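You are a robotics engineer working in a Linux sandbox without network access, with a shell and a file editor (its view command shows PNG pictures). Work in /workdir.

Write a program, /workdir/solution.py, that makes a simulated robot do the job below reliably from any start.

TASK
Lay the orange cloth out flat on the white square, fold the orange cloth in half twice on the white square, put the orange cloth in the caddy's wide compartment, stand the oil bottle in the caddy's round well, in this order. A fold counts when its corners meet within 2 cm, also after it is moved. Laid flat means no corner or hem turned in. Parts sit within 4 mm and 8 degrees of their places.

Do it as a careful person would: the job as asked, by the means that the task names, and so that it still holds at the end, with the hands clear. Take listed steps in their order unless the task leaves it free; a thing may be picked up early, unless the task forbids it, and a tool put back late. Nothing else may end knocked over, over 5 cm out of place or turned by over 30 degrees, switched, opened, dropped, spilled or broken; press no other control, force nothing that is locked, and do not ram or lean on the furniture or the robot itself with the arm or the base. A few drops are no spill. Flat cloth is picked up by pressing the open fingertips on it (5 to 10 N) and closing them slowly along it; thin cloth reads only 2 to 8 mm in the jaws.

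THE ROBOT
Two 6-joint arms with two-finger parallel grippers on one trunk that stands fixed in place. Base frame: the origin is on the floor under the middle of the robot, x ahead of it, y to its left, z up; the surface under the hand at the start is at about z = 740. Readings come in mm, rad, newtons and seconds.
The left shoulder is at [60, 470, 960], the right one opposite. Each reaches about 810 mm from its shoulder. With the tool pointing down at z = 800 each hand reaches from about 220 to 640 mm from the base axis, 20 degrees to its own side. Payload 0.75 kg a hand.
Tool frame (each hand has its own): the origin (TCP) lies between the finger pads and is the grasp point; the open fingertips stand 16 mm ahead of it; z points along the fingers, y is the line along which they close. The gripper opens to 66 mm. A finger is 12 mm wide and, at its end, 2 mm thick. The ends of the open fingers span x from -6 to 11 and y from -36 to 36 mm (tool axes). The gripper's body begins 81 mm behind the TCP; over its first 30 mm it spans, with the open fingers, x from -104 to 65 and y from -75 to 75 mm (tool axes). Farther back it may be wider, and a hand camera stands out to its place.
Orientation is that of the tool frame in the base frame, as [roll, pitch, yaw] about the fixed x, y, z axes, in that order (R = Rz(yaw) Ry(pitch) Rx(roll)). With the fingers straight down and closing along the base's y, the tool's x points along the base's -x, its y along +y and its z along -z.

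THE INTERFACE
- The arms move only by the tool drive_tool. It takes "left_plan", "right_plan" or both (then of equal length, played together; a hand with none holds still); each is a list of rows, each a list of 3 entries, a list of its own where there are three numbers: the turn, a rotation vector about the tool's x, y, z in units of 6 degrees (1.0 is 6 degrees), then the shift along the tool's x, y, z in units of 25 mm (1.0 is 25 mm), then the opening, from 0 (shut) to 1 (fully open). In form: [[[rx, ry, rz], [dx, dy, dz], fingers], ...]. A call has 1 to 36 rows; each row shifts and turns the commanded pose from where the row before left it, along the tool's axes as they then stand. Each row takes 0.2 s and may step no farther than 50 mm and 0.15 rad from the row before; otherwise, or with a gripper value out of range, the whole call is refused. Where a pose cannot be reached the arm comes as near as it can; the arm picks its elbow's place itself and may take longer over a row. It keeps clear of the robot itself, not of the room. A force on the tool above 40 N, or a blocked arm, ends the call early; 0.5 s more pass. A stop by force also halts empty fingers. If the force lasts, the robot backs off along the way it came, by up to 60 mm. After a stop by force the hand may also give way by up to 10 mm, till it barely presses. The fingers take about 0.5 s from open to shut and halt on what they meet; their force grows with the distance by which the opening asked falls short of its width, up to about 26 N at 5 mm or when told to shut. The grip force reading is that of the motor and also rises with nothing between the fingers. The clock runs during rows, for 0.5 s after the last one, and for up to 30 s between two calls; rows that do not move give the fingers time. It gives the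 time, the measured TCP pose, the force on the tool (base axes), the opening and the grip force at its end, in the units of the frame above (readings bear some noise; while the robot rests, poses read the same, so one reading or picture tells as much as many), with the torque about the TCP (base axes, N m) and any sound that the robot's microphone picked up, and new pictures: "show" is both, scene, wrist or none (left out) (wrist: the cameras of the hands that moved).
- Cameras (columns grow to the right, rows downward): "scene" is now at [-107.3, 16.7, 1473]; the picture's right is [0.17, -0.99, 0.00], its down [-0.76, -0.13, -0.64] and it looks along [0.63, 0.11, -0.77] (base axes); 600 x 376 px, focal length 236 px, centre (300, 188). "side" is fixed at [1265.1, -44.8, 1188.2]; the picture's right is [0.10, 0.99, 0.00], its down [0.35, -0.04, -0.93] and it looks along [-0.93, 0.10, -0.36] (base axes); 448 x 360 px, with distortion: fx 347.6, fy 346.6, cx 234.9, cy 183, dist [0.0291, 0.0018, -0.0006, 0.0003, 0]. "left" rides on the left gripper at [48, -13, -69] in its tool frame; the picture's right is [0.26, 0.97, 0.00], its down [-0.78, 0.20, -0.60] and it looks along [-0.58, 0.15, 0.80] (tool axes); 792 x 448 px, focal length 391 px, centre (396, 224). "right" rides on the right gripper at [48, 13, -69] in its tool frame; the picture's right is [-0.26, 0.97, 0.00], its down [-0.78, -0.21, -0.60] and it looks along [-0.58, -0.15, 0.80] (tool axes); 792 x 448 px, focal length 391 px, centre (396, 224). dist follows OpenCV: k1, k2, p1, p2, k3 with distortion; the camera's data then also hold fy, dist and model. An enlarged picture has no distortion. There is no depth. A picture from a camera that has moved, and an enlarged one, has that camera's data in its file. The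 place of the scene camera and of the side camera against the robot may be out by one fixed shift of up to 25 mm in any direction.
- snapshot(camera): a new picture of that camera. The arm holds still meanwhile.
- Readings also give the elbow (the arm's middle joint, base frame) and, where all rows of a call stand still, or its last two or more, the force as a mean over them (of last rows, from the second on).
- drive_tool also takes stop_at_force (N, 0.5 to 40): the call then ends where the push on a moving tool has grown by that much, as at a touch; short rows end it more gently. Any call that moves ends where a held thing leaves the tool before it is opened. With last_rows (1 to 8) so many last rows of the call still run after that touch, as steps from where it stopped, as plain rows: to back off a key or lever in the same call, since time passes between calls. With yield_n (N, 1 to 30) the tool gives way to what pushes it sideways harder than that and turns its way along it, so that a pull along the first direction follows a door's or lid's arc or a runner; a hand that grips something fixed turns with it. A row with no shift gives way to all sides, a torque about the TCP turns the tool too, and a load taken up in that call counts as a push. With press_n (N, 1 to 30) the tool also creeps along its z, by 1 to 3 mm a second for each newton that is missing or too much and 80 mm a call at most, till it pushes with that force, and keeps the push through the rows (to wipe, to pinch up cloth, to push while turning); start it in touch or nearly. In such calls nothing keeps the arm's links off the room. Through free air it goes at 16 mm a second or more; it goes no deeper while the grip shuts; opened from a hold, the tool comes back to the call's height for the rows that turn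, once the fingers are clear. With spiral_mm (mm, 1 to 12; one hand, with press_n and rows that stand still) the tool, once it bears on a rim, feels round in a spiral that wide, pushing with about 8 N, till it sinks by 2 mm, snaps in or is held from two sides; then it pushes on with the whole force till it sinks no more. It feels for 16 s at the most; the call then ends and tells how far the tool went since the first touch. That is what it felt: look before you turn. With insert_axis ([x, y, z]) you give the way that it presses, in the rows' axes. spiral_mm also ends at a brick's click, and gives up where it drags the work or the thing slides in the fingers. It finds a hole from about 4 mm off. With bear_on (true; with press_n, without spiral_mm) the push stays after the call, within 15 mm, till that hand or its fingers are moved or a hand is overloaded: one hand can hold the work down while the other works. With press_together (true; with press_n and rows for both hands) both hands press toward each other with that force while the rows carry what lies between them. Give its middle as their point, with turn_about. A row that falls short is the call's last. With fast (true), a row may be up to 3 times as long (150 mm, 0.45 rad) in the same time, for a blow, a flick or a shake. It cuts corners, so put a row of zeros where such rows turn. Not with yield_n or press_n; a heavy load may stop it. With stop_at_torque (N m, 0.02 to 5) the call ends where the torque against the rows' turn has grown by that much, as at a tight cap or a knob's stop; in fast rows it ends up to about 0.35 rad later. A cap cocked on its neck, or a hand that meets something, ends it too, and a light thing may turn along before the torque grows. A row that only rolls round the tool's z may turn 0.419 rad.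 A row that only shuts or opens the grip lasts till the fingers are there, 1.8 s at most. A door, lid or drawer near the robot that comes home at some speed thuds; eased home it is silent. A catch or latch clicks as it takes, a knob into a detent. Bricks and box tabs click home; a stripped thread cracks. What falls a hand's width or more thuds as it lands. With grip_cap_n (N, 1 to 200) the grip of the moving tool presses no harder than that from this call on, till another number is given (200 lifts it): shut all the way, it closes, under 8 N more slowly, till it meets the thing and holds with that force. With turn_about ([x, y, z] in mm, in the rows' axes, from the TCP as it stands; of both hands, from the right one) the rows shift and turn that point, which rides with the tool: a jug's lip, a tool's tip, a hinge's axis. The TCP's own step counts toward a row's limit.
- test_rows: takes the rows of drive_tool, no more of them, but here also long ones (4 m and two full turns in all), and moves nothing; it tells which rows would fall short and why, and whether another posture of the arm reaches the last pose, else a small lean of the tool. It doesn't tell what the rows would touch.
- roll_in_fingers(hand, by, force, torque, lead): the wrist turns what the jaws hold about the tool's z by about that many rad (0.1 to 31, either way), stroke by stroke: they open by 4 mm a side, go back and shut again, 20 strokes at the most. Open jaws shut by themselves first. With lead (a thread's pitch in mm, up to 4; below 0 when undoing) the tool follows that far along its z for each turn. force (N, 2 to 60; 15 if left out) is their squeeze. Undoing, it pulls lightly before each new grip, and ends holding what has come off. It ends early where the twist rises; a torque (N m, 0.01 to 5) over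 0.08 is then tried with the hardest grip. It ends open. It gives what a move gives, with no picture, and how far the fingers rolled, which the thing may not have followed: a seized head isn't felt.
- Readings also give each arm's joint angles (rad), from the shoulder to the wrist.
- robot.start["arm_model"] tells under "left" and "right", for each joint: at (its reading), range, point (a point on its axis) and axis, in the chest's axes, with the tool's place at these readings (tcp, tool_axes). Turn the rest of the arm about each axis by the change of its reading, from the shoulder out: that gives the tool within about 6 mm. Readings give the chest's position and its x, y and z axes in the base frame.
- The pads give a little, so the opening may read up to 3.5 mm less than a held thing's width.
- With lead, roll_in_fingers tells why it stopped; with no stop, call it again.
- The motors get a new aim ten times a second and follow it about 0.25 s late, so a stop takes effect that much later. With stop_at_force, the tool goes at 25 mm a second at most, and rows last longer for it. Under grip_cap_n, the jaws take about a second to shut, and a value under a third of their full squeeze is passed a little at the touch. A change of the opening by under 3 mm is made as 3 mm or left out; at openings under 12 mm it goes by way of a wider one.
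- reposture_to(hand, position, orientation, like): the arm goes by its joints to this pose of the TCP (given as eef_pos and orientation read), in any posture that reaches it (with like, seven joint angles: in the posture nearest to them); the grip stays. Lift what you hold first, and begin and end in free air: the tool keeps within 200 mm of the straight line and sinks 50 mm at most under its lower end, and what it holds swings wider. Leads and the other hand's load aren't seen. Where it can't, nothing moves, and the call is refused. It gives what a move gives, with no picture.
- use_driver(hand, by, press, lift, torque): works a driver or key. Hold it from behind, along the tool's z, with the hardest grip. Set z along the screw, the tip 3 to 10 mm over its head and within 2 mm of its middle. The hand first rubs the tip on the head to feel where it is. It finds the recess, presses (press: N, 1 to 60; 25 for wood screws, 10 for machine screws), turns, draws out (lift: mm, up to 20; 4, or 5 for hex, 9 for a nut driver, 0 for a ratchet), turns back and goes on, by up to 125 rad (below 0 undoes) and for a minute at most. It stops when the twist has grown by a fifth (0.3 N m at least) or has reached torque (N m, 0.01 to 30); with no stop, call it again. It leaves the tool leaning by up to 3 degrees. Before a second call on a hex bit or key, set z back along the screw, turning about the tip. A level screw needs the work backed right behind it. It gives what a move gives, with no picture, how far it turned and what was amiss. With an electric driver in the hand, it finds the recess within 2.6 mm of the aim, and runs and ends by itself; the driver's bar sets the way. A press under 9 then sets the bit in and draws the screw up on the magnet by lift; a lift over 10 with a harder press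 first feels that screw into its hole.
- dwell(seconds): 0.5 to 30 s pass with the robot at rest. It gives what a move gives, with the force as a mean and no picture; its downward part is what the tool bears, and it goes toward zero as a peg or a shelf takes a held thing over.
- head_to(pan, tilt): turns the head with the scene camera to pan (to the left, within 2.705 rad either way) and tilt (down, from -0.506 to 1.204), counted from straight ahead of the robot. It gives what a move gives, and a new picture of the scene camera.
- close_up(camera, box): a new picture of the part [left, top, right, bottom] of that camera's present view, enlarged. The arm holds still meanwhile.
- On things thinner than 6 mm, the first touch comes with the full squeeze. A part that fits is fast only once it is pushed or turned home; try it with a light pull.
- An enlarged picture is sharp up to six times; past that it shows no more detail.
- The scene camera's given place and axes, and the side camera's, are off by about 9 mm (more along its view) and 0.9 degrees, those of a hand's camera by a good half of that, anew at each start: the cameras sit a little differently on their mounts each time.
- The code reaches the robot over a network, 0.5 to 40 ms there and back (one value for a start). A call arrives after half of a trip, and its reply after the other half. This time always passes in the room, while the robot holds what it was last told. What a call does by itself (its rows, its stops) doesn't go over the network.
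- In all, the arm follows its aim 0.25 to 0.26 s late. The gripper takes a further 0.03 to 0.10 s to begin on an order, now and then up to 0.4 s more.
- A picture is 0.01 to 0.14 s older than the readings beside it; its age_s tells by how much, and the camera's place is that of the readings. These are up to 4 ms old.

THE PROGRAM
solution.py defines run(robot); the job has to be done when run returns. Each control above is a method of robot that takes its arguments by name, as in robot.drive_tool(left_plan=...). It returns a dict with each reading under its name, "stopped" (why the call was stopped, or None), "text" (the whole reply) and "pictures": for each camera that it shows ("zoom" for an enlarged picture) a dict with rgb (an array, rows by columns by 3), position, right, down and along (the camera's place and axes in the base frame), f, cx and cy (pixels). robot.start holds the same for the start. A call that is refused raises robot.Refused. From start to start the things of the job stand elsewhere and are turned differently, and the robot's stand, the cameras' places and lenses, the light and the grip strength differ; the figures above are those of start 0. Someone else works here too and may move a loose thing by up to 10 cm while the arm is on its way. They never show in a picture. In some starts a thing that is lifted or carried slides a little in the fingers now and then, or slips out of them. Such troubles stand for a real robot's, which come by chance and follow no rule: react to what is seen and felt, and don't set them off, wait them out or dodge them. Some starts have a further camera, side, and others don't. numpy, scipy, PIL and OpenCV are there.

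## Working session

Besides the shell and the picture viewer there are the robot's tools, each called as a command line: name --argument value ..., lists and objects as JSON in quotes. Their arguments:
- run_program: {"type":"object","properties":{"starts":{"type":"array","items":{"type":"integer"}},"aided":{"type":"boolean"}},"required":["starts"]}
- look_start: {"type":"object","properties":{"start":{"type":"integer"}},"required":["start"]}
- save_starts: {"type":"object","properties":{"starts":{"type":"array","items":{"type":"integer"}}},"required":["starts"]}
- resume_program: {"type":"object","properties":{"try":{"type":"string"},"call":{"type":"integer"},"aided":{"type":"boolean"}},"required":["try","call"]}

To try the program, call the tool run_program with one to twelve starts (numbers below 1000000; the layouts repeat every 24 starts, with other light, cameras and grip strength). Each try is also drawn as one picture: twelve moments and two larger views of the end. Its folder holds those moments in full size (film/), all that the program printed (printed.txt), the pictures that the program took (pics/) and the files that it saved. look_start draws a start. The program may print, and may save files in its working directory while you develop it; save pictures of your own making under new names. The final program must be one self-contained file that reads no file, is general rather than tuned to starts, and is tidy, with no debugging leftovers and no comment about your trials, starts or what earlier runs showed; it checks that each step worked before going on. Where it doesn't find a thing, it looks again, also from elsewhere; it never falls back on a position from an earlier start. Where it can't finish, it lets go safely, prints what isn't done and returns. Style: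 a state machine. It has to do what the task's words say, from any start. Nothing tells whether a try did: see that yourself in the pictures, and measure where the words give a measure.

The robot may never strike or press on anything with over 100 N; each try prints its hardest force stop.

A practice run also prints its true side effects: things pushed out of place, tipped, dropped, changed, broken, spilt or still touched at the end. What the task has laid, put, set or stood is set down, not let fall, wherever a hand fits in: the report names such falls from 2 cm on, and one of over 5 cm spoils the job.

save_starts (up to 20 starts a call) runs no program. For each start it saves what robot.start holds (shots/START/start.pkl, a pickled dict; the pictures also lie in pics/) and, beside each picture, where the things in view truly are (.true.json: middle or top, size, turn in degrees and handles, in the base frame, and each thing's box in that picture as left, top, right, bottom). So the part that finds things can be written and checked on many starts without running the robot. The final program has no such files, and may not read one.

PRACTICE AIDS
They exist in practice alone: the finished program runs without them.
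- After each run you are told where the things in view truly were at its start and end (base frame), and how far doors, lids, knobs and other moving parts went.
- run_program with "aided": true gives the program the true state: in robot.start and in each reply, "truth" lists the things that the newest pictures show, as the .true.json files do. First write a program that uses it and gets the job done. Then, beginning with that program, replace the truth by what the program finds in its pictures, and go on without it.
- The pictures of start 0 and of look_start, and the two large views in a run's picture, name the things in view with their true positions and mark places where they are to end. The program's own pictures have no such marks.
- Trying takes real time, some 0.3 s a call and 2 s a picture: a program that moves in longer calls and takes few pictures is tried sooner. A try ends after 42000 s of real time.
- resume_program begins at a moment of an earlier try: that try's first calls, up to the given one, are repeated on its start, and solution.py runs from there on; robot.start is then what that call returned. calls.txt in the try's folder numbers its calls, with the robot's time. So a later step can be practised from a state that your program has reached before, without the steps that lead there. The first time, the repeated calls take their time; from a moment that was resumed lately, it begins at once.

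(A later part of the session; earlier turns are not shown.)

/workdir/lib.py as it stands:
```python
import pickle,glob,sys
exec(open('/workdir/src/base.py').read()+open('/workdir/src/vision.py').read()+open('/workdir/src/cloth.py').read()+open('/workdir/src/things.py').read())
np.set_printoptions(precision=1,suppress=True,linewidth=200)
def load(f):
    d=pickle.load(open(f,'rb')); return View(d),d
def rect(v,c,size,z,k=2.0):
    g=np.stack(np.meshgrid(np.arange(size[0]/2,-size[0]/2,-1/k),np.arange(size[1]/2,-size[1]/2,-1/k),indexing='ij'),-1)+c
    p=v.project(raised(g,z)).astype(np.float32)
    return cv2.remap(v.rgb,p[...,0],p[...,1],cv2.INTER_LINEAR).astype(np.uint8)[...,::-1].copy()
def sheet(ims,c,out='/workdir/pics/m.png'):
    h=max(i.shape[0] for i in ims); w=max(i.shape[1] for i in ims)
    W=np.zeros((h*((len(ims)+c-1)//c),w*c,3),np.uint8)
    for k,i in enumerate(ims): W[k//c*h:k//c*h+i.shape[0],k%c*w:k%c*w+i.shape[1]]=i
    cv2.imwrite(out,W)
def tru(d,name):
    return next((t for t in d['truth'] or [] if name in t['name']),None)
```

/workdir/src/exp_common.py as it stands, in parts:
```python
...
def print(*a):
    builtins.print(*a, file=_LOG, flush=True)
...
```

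```bash
cd /workdir; cat src/cloth.py
```

```text
# ---------------------------------------------------------------- the cloth's outline

def fitted_line(points):
    direction, point = cv2.fitLine(points.astype(np.float32), cv2.DIST_HUBER, 2, 0.01, 0.01).reshape(2, 2).astype(float)
    return point, direction


def crossing(first, second, least=0.5):
    """Where two lines (point, direction) cross, or None if they are nearly parallel."""
    (p, a), (q, b) = first, second
    return p + a * cross2(q - p, b) / cross2(a, b) if abs(cross2(a, b)) > least else None


class Outline:
    """The cloth's silhouette on the table, counter-clockwise in steps of 2 mm, with its tips."""

    STEP = 2.0

    def __init__(self, points):
        if np.sum(cross2(points, np.roll(points, -1, 0))) < 0:
            points = points[::-1]
        closed = np.vstack([points, points[:1]])
        run = np.concatenate([[0], np.cumsum(np.linalg.norm(np.diff(closed, axis=0), axis=1))])
        marks = np.arange(0, run[-1], self.STEP)
        self.points = np.column_stack([np.interp(marks, run, closed[:, k]) for k in (0, 1)])
        self.contour = self.points.astype(np.float32)
        moments = cv2.moments(self.contour)
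        self.area = moments["m00"]
        self.middle = np.array([moments["m10"], moments["m01"]]) / max(self.area, 1.0)
        self.tips = self.find_tips()

    def depth(self, point):
        """How far inside the outline a point lies."""
        return cv2.pointPolygonTest(self.contour, (float(point[0]), float(point[1])), True)

    def edge_from(self, index, way):
        """A point on the edge that leaves this place, the edge's direction and how far it runs straight."""
        ahead = self.points[(index + way * np.arange(min(170, len(self.points) // 2))) % len(self.points)]
        run = 10
        while run < len(ahead) - 1:
            chord = unit(ahead[run + 1] - ahead[2])
            if np.abs(cross2(ahead[2:run + 1] - ahead[2], chord)).max() > 2.5 + 0.02 * run:
                break
            run += 1
        part = ahead[3:int(np.clip(0.7 * run, 10, 25))]
        direction = np.linalg.svd(part - part.mean(0))[2][0]
        return part.mean(0), direction * np.sign(direction @ (part[-1] - part[0])), run * self.STEP

    def find_tips(self):
        if len(self.points) < 60:
            return []
        before, after = self.points - np.roll(self.points, 8, 0), np.roll(self.points, -8, 0) - self.points
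        bend = np.arctan2(cross2(before, after), np.sum(before * after, 1))
        bend = ndimage.gaussian_filter1d(bend, 1.0, mode="wrap")
        tips = []
        for index in np.flatnonzero((bend == ndimage.maximum_filter1d(bend, 13, mode="wrap")) & (bend > 0.4)):
            (p, a, run_a), (q, b, run_b) = self.edge_from(index, 1), self.edge_from(index, -1)
            angle = np.arctan2(cross2(a, b), a @ b) % (2 * np.pi)
            place = self.points[index]
            if 0.3 < angle < 2.6:
                meeting = p + a * cross2(q - p, b) / cross2(a, b)
                place = place + (meeting - place) * min(1.0, 4.0 / (norm(meeting - place) + 1e-9))
                tips.append(Tip(place, turned(a, angle / 2), angle, (run_a, run_b), norm(meeting - self.points[index])))
        return tips

    def corner_near(self, place):
        """Where the edges beside a corner would meet if nothing were turned in."""
        index = int(np.argmin(np.linalg.norm(self.points - place, axis=1)))
        corner = crossing(*(fitted_line(self.points[(index + way * np.arange(15, 45)) % len(self.points)]) for way in (1, -1)))
        return corner if corner is not None and norm(corner - place) < 25 else place

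    def hem_end(self, corner, other):
        """A corner by the nearest bit of the hem that runs across to the other one: what stands up looks farther away."""
        along = unit(other - corner)
        ahead = turned(along, -np.sign(along[1]) * np.pi / 2)
        run, beside = (self.points - corner) @ along, (self.points - corner) @ ahead
        close = (run > 5) & (run < 25) & (np.abs(beside) < 25)
        return corner + ahead * np.percentile(beside[close], 12) if close.any() else corner

    def cut_at(self, corner, inward):
        """How deep a corner is cut off: by the gap to where it should be, and by how blunt it is."""
        near = self.points[np.linalg.norm(self.points - corner, axis=1) < 90] - corner
        if len(near) < 5:
            return 90.0, 90.0
        along, across = near @ inward, cross2(inward, near)
        return along.min(), np.ptp(across[along < along.min() + 7]) / 2 - 6

    def farthest(self, scores):
        """The tip at the point with the highest score, or a blunt stand-in for one."""
        place = self.points[np.argmax(scores)]
        near = [tip for tip in self.tips if norm(tip.place - place) < 14]
        return max(near, key=lambda tip: tip.cornerness) if near else Tip(place, unit(self.middle - place))


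class Sheet:
    """An outline taken as four-sided. Corners run near right, far right, far left, near left."""

    def __init__(self, outline):
        points = outline.points
        box = cv2.boxPoints(cv2.minAreaRect(outline.contour))
        yaw = wrapped(bearing(box[1] - box[0]), np.pi / 2)
        scores = [points @ heading(yaw + (k - 1.5) * np.pi / 2) for k in range(4)]
        self.tips = [outline.farthest(score) for score in scores]
        ends = [int(np.argmax(score)) for score in scores]
        lines, self.waviness = [], []
        for first, last in zip(ends, ends[1:] + ends[:1]):
            side = np.roll(points, -first, 0)[:max((last - first) % len(points), 6)]
            side = side[len(side) // 6:-(len(side) // 6)]
            lines.append(fitted_line(side))
            self.waviness.append(float(np.abs(cross2(side - lines[-1][0], lines[-1][1])).max()))
        frame = [crossing(line, before) for line, before in zip(lines, lines[-1:] + lines[:-1])]
        frame = np.array([points[end] if corner is None else corner for corner, end in zip(frame, ends)])
        self.fill = outline.area / max(cv2.contourArea(frame.astype(np.float32)), 1.0)
        self.corners = np.array([outline.corner_near(corner) for corner in frame])
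        edges = np.roll(self.corners, -1, 0) - self.corners
        self.sides = np.linalg.norm(edges, axis=1)
        self.inward = [unit(unit(ahead) - unit(behind)) for ahead, behind in zip(edges, np.roll(edges, 1, 0))]
        self.skews = np.abs(np.sum(edges * np.roll(edges, 1, 0), 1)) / (self.sides * np.roll(self.sides, 1) + 1e-9)
        self.gaps, bluntness = np.array([outline.cut_at(*pair) for pair in zip(self.corners, self.inward)]).T
        self.cuts = np.maximum(bluntness, self.gaps - 3.5)
        self.middle = self.corners.mean(0)
        self.yaw = bearing(edges[0] - edges[2] + turned(edges[1] - edges[3], -np.pi / 2))


class Tip:
    """A convex bend of the outline."""

    def __init__(self, place, inward, angle=2.4, runs=(0, 0), bluntness=10.0):
        self.place, self.inward, self.angle = place, inward, angle
        # Where a fold crosses a hem the outline is obtuse, so a sharper tip is likely one of the cloth's corners.
        self.cornerness = float(np.interp(np.degrees(angle), [20, 45, 80, 96, 110], [0.5, 0.75, 1.0, 1.0, 0.05])
                                * np.interp(min(runs), [20, 45], [0.6, 1.0])
                                * np.interp(bluntness * np.sin(angle / 2), [3, 10], [1.0, 0.5]))


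def corner_odds(view, outline, tip):
    """The log odds that a tip of crumpled cloth is a corner: it is sharp, sticks out and lies too flat to cast a shadow.

    Tips on the far side are often just the crests of folds.
    """
    light = np.log(view.rgb[..., 0] + 6)
    beside = np.array([tip.place + run * turned(tip.inward, way * tip.angle / 2) + 3.5 * turned(tip.inward, way * (tip.angle + np.pi) / 2)
                       for run in range(2, 26, 2) for way in (1, -1)])
    close, clear = (sample(light, view.project(raised(points, TABLE)))
                    for points in (beside, beside + 1.2 * (beside - tip.place - 10 * tip.inward)))
    shadow = np.clip(np.median(clear) - np.percentile(close, 20), 0.0, 0.6)
    prominence = norm(tip.place - outline.middle) / np.linalg.norm(outline.points - outline.middle, axis=1).max()
    return (1.75 * prominence + tip.inward @ [1.6, -1.0] - 5.7 * max(tip.angle - 1.66, 0.0)
            + 0.57 * outline.depth(tip.place) - 3.2 * shadow)


def orange_outline(view, square, z=TABLE + 1.5, left_limit=SQUARE / 2 + 28):
    """The largest orange patch on the table to the right of the caddy, or None."""
    rgb = cv2.GaussianBlur(view.rgb, (0, 0), 0.7)
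    pixels = np.stack(np.indices(rgb.shape[:2])[::-1], -1)
    offset = view.on_plane(pixels, z) - square
    table = (offset[..., 0] > -TABLE_FRONT - 12) & (offset[..., 0] < 380) & (offset[..., 1] > -TABLE_RIGHT - 5) & (offset[..., 1] < left_limit)
    logs = np.log(rgb + 6)
    red, yellow, light = logs[..., 0] - logs[..., 1], logs[..., 0] - logs[..., 2], logs[..., 0]
    from_square = np.abs(offset).max(-1) - SQUARE / 2
    bare = table & (from_square > 10) & view.clear_of_stand(pixels)
    if bare.sum() < 500:
        return None
    bare &= np.abs(yellow - np.percentile(yellow[bare], 35)) < 0.12
    red, yellow, light = (value - np.median(value[bare]) for value in (red, yellow, light))
    orange = np.maximum(red / 0.075, yellow / 0.26)
    core = table & (orange > 1.3) & (light > -0.3)
    if core.sum() < 100:
        return None
    shadow = np.interp(-light, [0.15, 0.5, 1.0], [0.0, 1.8, 4.0])
    level = np.median(orange[core])
    mask = table & (orange > np.where(from_square < -2, 0.12 * level - 0.3 + 0.5 * shadow, min(1.0, 0.38 * level) + shadow))
    mask = cv2.morphologyEx(mask.astype(np.uint8), cv2.MORPH_CLOSE, np.ones((3, 3)))
    labels, count = ndimage.label(cv2.morphologyEx(mask, cv2.MORPH_OPEN, np.ones((2, 2)), anchor=(0, 0)))
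    if not count:
        return None
    patch = labels == 1 + np.argmax(np.bincount(labels[core], minlength=count + 1)[1:])
    patch = (ndimage.binary_dilation(patch, iterations=2) & (mask > 0)).astype(np.uint8)
    patch = cv2.morphologyEx(patch, cv2.MORPH_CLOSE, cv2.getStructuringElement(cv2.MORPH_ELLIPSE, (13, 13)))
    contour = max(cv2.findContours(patch, cv2.RETR_EXTERNAL, cv2.CHAIN_APPROX_NONE)[0], key=len)
    points = view.on_plane(ndimage.gaussian_filter1d(contour[:, 0].astype(float), 1.0, axis=0, mode="wrap"), z)
    if len(points) < 60:
        return None
    outline = Outline(points)
    return outline if outline.area > 0.08 * CLOTH ** 2 else None


class Stack:
    """The open corner of a folded cloth, seen from its open side, where each hem shows as a dark line."""

    HEIGHT = 7.0

    def __init__(self, view, corner, yaw, floor):
        self.grid = np.stack(np.meshgrid(np.arange(-30, 45, 0.25), np.arange(-30, 60, 0.25), indexing="ij"), -1)
        pixels = view.project(raised(corner + turned(self.grid * [-1, 1], yaw), floor + 4))
        self.rgb = np.stack([sample(channel, pixels) for channel in cv2.split(cv2.GaussianBlur(view.rgb, (0, 0), 1.2))], -1)
        self.in_view = view.inside(pixels)
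        if floor == CADDY_FLOOR:
            aside = (view.on_plane(pixels, CADDY_TOP) - corner) @ heading(yaw + np.pi / 2)
            self.in_view &= aside + STOWED_CORNER[1] > -COMPARTMENT[1] / 2
        sight = raised(corner, floor) - view.position
        self.parallax = self.HEIGHT * norm(sight[:2]) / -sight[2]

    def hems(self, zone):
        light = ndimage.gaussian_filter(np.log(self.rgb.sum(-1) + 30), (2.0, 1.0))
        labels, _ = ndimage.label((ndimage.correlate1d(light, [-1, 0, 0, 0, 1], 1) > 0.17) & zone & self.in_view)
        lines = [self.grid[box][labels[box] == index] for index, box in enumerate(ndimage.find_objects(labels), 1)]
        return [line for line in lines if np.ptp(line[:, 0]) > 7]

    def spread(self, points):
        """How far apart points of the picture lie in space, if the inner ones are on top."""
        return max((norm([a[0] - b[0], max(abs(a[1] - b[1]) - self.parallax, 0.0), self.HEIGHT])
                    for a in points for b in points), default=0.0)

    def corner_spread(self):
        """On white, the outermost corners come from the silhouette, the top one from the end of the innermost hem."""
        warm = warmth(self.rgb)
        white, orange = np.median(warm[:40, 40:]), np.median(warm[200:, 240:])
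        cloth = ndimage.binary_opening(warm > white + 0.4 * (orange - white), iterations=2) & self.in_view
        labels, count = ndimage.label(ndimage.binary_closing(np.pad(cloth, 8, "edge"), iterations=6)[8:-8, 8:-8])
        if orange < white + 0.1 or not count:
            return self.hem_spread()
        cloth = labels == 1 + np.argmax(np.bincount(labels.ravel())[1:])
        points = [self.grid[cloth][np.argmin(self.grid[cloth] @ heading(angle))] for angle in (0.3, np.pi / 2 - 0.3)]
        ends = [hem[hem[:, 0] < hem[0, 0] + 3].max(0) - [3, 0] for hem in self.hems(cloth) if hem[0, 0] < points[0][0] + 25]
        return self.spread(points + sorted(ends, key=lambda end: end[1])[-1:])

    def hem_spread(self):
        """Wood is too like the cloth for a silhouette; there the hems show a layer that has slid, or the cloth at the wall."""
        zone = (np.abs(self.grid[..., 0] - 13) < 15) & (self.grid[..., 1] < 42) & self.in_view
        hems = [np.median(hem[:, 1]) for hem in self.hems(zone) if hem[-1, 0] > 24]
        wall = self.grid[zone][:, 1].min(initial=42.0)
        red = np.log((self.rgb[..., 0] + 6) / (self.rgb[..., 1] + 6))
        if hems and np.median(red[zone & (self.grid[..., 1] < wall + 8)]) > 0.9 * np.median(red[200:, 240:]):
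            hems.append(wall)
        return self.spread([(0.0, hem) for hem in hems])
```

```bash
cd /workdir; cat an105.py | head -30; python3 an105.py 060 061 062 063 064 065 066 067 071 2>/dev/null | awk '{print}' | cut -c1-140 | python3 -c "
import sys,re
L=sys.stdin.read().splitlines(); print(len(L))
for l in L:
    m=re.search(r'Tr-Br\s+(-?\d+)\s+(-?\d+) Tl-Bl\s+(-?\d+)\s+(-?\d+)',l)
    if m:
        a=list(map(int,m.groups()))
        if (a[0]**2+a[1]**2)**.5>13 or (a[2]**2+a[3]**2)**.5>15: print(l)
"
```

```text
# stack offsets by layout
from lib import *
import re
out=[]
for r in sys.argv[1:]:
  for D in sorted(glob.glob(f'runs/{r}_start*/')):
    L=open(D+'log.txt').read().split('\n')
    looks=[(i,l.split()[2],int(l.split()[1])) for i,l in enumerate(L) if l.startswith('LOOK')]
    P=lambda lk:pickle.load(open(D+'v%02d_%s.pkl'%(lk[2],lk[1]),'rb'))
    T=lambda lk:np.array(P(lk)['truth']['own_corners'])
    for i,l in enumerate(L):
        if not l.startswith('## fold_once'): continue
        before=[k for k in looks if k[0]<i][-1]; after=[k for k in looks if k[0]>i][:4]
        if [k[1] for k in after]!=['hang','check_half','pat_corner','check_quarter']: continue
        C=T(before); rr=np.argsort(C[:,1])[:2]; ll=np.argsort(C[:,1])[2:]; rr=rr[np.argsort(C[rr,0])]; ll=ll[np.argsort(C[ll,0])]; Br,Tr,Tl,Bl=rr[0],rr[1],ll[1],ll[0]
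        H,F,Q=(T(k) for k in after[1:]); sp=lambda C:max(norm(a-b) for a in C for b in C)
        d=P(before); S=d['square']; h=P(after[1]); lh=h['hands']['left']; dS=d['dS']
        fan=[x for x in L[after[1][0]:after[2][0]] if x.strip().startswith('fan<')][-1]; end=np.array(re.search(r'l \[(.*?)\]',fan).group(1).split(),float); lag=np.array(re.search(r'lag\[(.*?)\]',fan).group(1).split(),float)
        f=lambda v:'%4d%4d'%tuple(v[:2])
        out.append((round(S[0],-1),'%s/%s S%d,%3d w%d |half Tr-Br%s Tl-Bl%s tilt%.2f|end-Br y%4d reach%d lag%s|Br moved%s|Tl-Tr%s Bl-Br%s sp%2d'%(r,D[14:-1],round(S[0],-1),round(S[1],-1),norm(H[Bl]-H[Br]),f(H[Tr]-H[Br]),f(H[Tl]-H[Bl]),np.arccos(-lh[1][2,2]),end[1]-dS[1]-H[Br,1],norm(end[:2]-SHOULDER['left'][:2]),f(lag),f(F[Br]-H[Br]),f(Q[Tl]-Q[Tr]),f(Q[Bl]-Q[Br]),sp(Q))))
out.sort(reverse=True); print('\n'.join(o[1] for o in out))
135
066/90 S600, 10 w290 |half Tr-Br  10   6 Tl-Bl  18   9 tilt0.23|end-Br y  26 reach660 lag   0   3|Br moved   0   0|Tl-Tr  -8  -5 Bl-Br  -4  
065/66 S600, 10 w285 |half Tr-Br  16 -15 Tl-Bl   2  -4 tilt0.21|end-Br y   1 reach671 lag   0   0|Br moved  -2   0|Tl-Tr -11  -2 Bl-Br  13 -
065/60 S600, 10 w287 |half Tr-Br   3   9 Tl-Bl   9  13 tilt0.23|end-Br y  20 reach673 lag   0   1|Br moved  -1  -1|Tl-Tr  -9 -16 Bl-Br  -4  
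062/82 S600, 10 w306 |half Tr-Br   7 -17 Tl-Bl  26 -38 tilt0.18|end-Br y   8 reach676 lag  -1  -1|Br moved  -2   0|Tl-Tr -20  14 Bl-Br -17 -
061/71 S590, 20 w313 |half Tr-Br -18 -17 Tl-Bl  -1 -20 tilt0.15|end-Br y   9 reach678 lag   0   0|Br moved  -8  -4|Tl-Tr  20  36 Bl-Br   8  
066/92 S550, 50 w295 |half Tr-Br  15   8 Tl-Bl   9   9 tilt0.18|end-Br y   4 reach650 lag   0   2|Br moved   0  -1|Tl-Tr  -3 -13 Bl-Br   9  
065/61 S550, 10 w317 |half Tr-Br   2  -3 Tl-Bl  -6 -16 tilt0.11|end-Br y  12 reach669 lag   0   1|Br moved  -1   0|Tl-Tr  -4  16 Bl-Br   7  
063/74 S550, 60 w316 |half Tr-Br  11   9 Tl-Bl   2   6 tilt0.08|end-Br y  10 reach652 lag   0   1|Br moved  -4  -2|Tl-Tr  -4  -9 Bl-Br  13  
062/81 S550, 50 w318 |half Tr-Br  38  12 Tl-Bl   4  14 tilt0.11|end-Br y  18 reach659 lag   0   0|Br moved -10  -1|Tl-Tr   3  -7 Bl-Br  45  
062/81 S550, 50 w286 |half Tr-Br  -9 -19 Tl-Bl   4 -12 tilt0.22|end-Br y  -4 reach646 lag   0   1|Br moved -10  -9|Tl-Tr  18  24 Bl-Br   8  
061/68 S550, 50 w284 |half Tr-Br -10  11 Tl-Bl  17  17 tilt0.21|end-Br y   7 reach645 lag  -3   3|Br moved  -1   1|Tl-Tr  -5 -13 Bl-Br -10  
061/64 S550, 60 w294 |half Tr-Br -15 -10 Tl-Bl   5  -8 tilt0.20|end-Br y  -1 reach652 lag  -2  -1|Br moved -11  -7|Tl-Tr  19  11 Bl-Br  11  
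071/131 S500,-90 w315 |half Tr-Br   3  -1 Tl-Bl -15 -23 tilt0.10|end-Br y  20 reach730 lag   3   1|Br moved  -2  -1|Tl-Tr -15  19 Bl-Br   4 
071/107 S500,-90 w318 |half Tr-Br  33   4 Tl-Bl  10   4 tilt0.08|end-Br y  16 reach735 lag   0  -1|Br moved  -7  -2|Tl-Tr  -3  -5 Bl-Br  22 
066/86 S500, 10 w298 |half Tr-Br -15  -9 Tl-Bl   4 -16 tilt0.20|end-Br y  -3 reach641 lag   0  -1|Br moved  -9  -5|Tl-Tr  24  15 Bl-Br   8  
065/65 S500, 20 w297 |half Tr-Br   7  14 Tl-Bl   2   6 tilt0.17|end-Br y   3 reach635 lag   0   0|Br moved  -1   0|Tl-Tr  -1 -14 Bl-Br   7  
063/78 S500, 10 w300 |half Tr-Br  18 -15 Tl-Bl   5  -1 tilt0.08|end-Br y -12 reach653 lag   0   0|Br moved  -2  -2|Tl-Tr  -8  -4 Bl-Br  15 -
062/83 S500,-90 w259 |half Tr-Br  48 -39 Tl-Bl   5  -3 tilt0.20|end-Br y -33 reach723 lag  -1   0|Br moved  -1  -1|Tl-Tr -12 -11 Bl-Br  39 -
062/78 S500, 10 w314 |half Tr-Br  15   9 Tl-Bl   3   4 tilt0.14|end-Br y  13 reach643 lag   0   2|Br moved  -5  -3|Tl-Tr  -2  -3 Bl-Br  18  
061/70 S500, 10 w315 |half Tr-Br  -9  11 Tl-Bl   2  -6 tilt0.11|end-Br y  17 reach651 lag   2   2|Br moved -15  -6|Tl-Tr  33   6 Bl-Br  28  
061/70 S500, 10 w296 |half Tr-Br   2   6 Tl-Bl  15  -6 tilt0.19|end-Br y  -1 reach634 lag  -1   2|Br moved   4   1|Tl-Tr  -8  -2 Bl-Br -11  
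061/65 S500, 20 w295 |half Tr-Br   4  13 Tl-Bl  -9  11 tilt0.18|end-Br y   1 reach633 lag  -2  -1|Br moved   1   0|Tl-Tr -19 -25 Bl-Br   1  
061/62 S500, 10 w286 |half Tr-Br  48 -30 Tl-Bl   2   1 tilt0.14|end-Br y -14 reach644 lag   1   2|Br moved  -3  -3|Tl-Tr   7  11 Bl-Br  59 -
060/51 S500,  0 w287 |half Tr-Br  18   1 Tl-Bl   6   5 tilt0.20|end-Br y   3 reach640 lag  -1   3|Br moved  13  -4|Tl-Tr  -2   2 Bl-Br   6  
063/73 S490, 10 w299 |half Tr-Br  16 -15 Tl-Bl   6  -2 tilt0.09|end-Br y -15 reach657 lag   0   0|Br moved  -8  -5|Tl-Tr  -2 -10 Bl-Br  15 -
060/53 S490,110 w267 |half Tr-Br   4  -8 Tl-Bl  63  25 tilt0.22|end-Br y  -2 reach601 lag   0   1|Br moved   1  -1|Tl-Tr   2   1 Bl-Br -71  
064/72 S460, 60 w296 |half Tr-Br   1   5 Tl-Bl -12 -13 tilt0.19|end-Br y   6 reach621 lag   0   0|Br moved  -1   0|Tl-Tr  -2  -1 Bl-Br   2  
062/72 S450, 60 w311 |half Tr-Br   3  -9 Tl-Bl  10 -14 tilt0.14|end-Br y  -8 reach635 lag   0   0|Br moved  -1  -1|Tl-Tr -21   3 Bl-Br -20 -
063/79 S440, 60 w311 |half Tr-Br   2  -4 Tl-Bl  18  -5 tilt0.10|end-Br y   0 reach624 lag   0   1|Br moved  -1  -1|Tl-Tr -11  14 Bl-Br -14 -
061/63 S410, 10 w282 |half Tr-Br  15 -11 Tl-Bl  -9 -15 tilt0.19|end-Br y -15 reach643 lag   0   1|Br moved  -2  -2|Tl-Tr  -5  -2 Bl-Br  16 -
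065/69 S400, 10 w294 |half Tr-Br   1  -4 Tl-Bl -15 -14 tilt0.17|end-Br y  -2 reach635 lag  -1   0|Br moved   1  -2|Tl-Tr  -4   0 Bl-Br  -5  
063/80 S400, 10 w317 |half Tr-Br  31  -7 Tl-Bl  23 -12 tilt0.07|end-Br y   4 reach653 lag   1   1|Br moved -11  -6|Tl-Tr -27  -9 Bl-Br  30  
063/80 S400, 10 w285 |half Tr-Br   3  13 Tl-Bl  21  12 tilt0.16|end-Br y   2 reach639 lag   0   0|Br moved   1   0|Tl-Tr  10  -2 Bl-Br   4  
062/80 S400, 10 w317 |half Tr-Br   6  18 Tl-Bl   0   8 tilt0.11|end-Br y  10 reach659 lag   0   0|Br moved  -5  -1|Tl-Tr   9 -24 Bl-Br  26  
```

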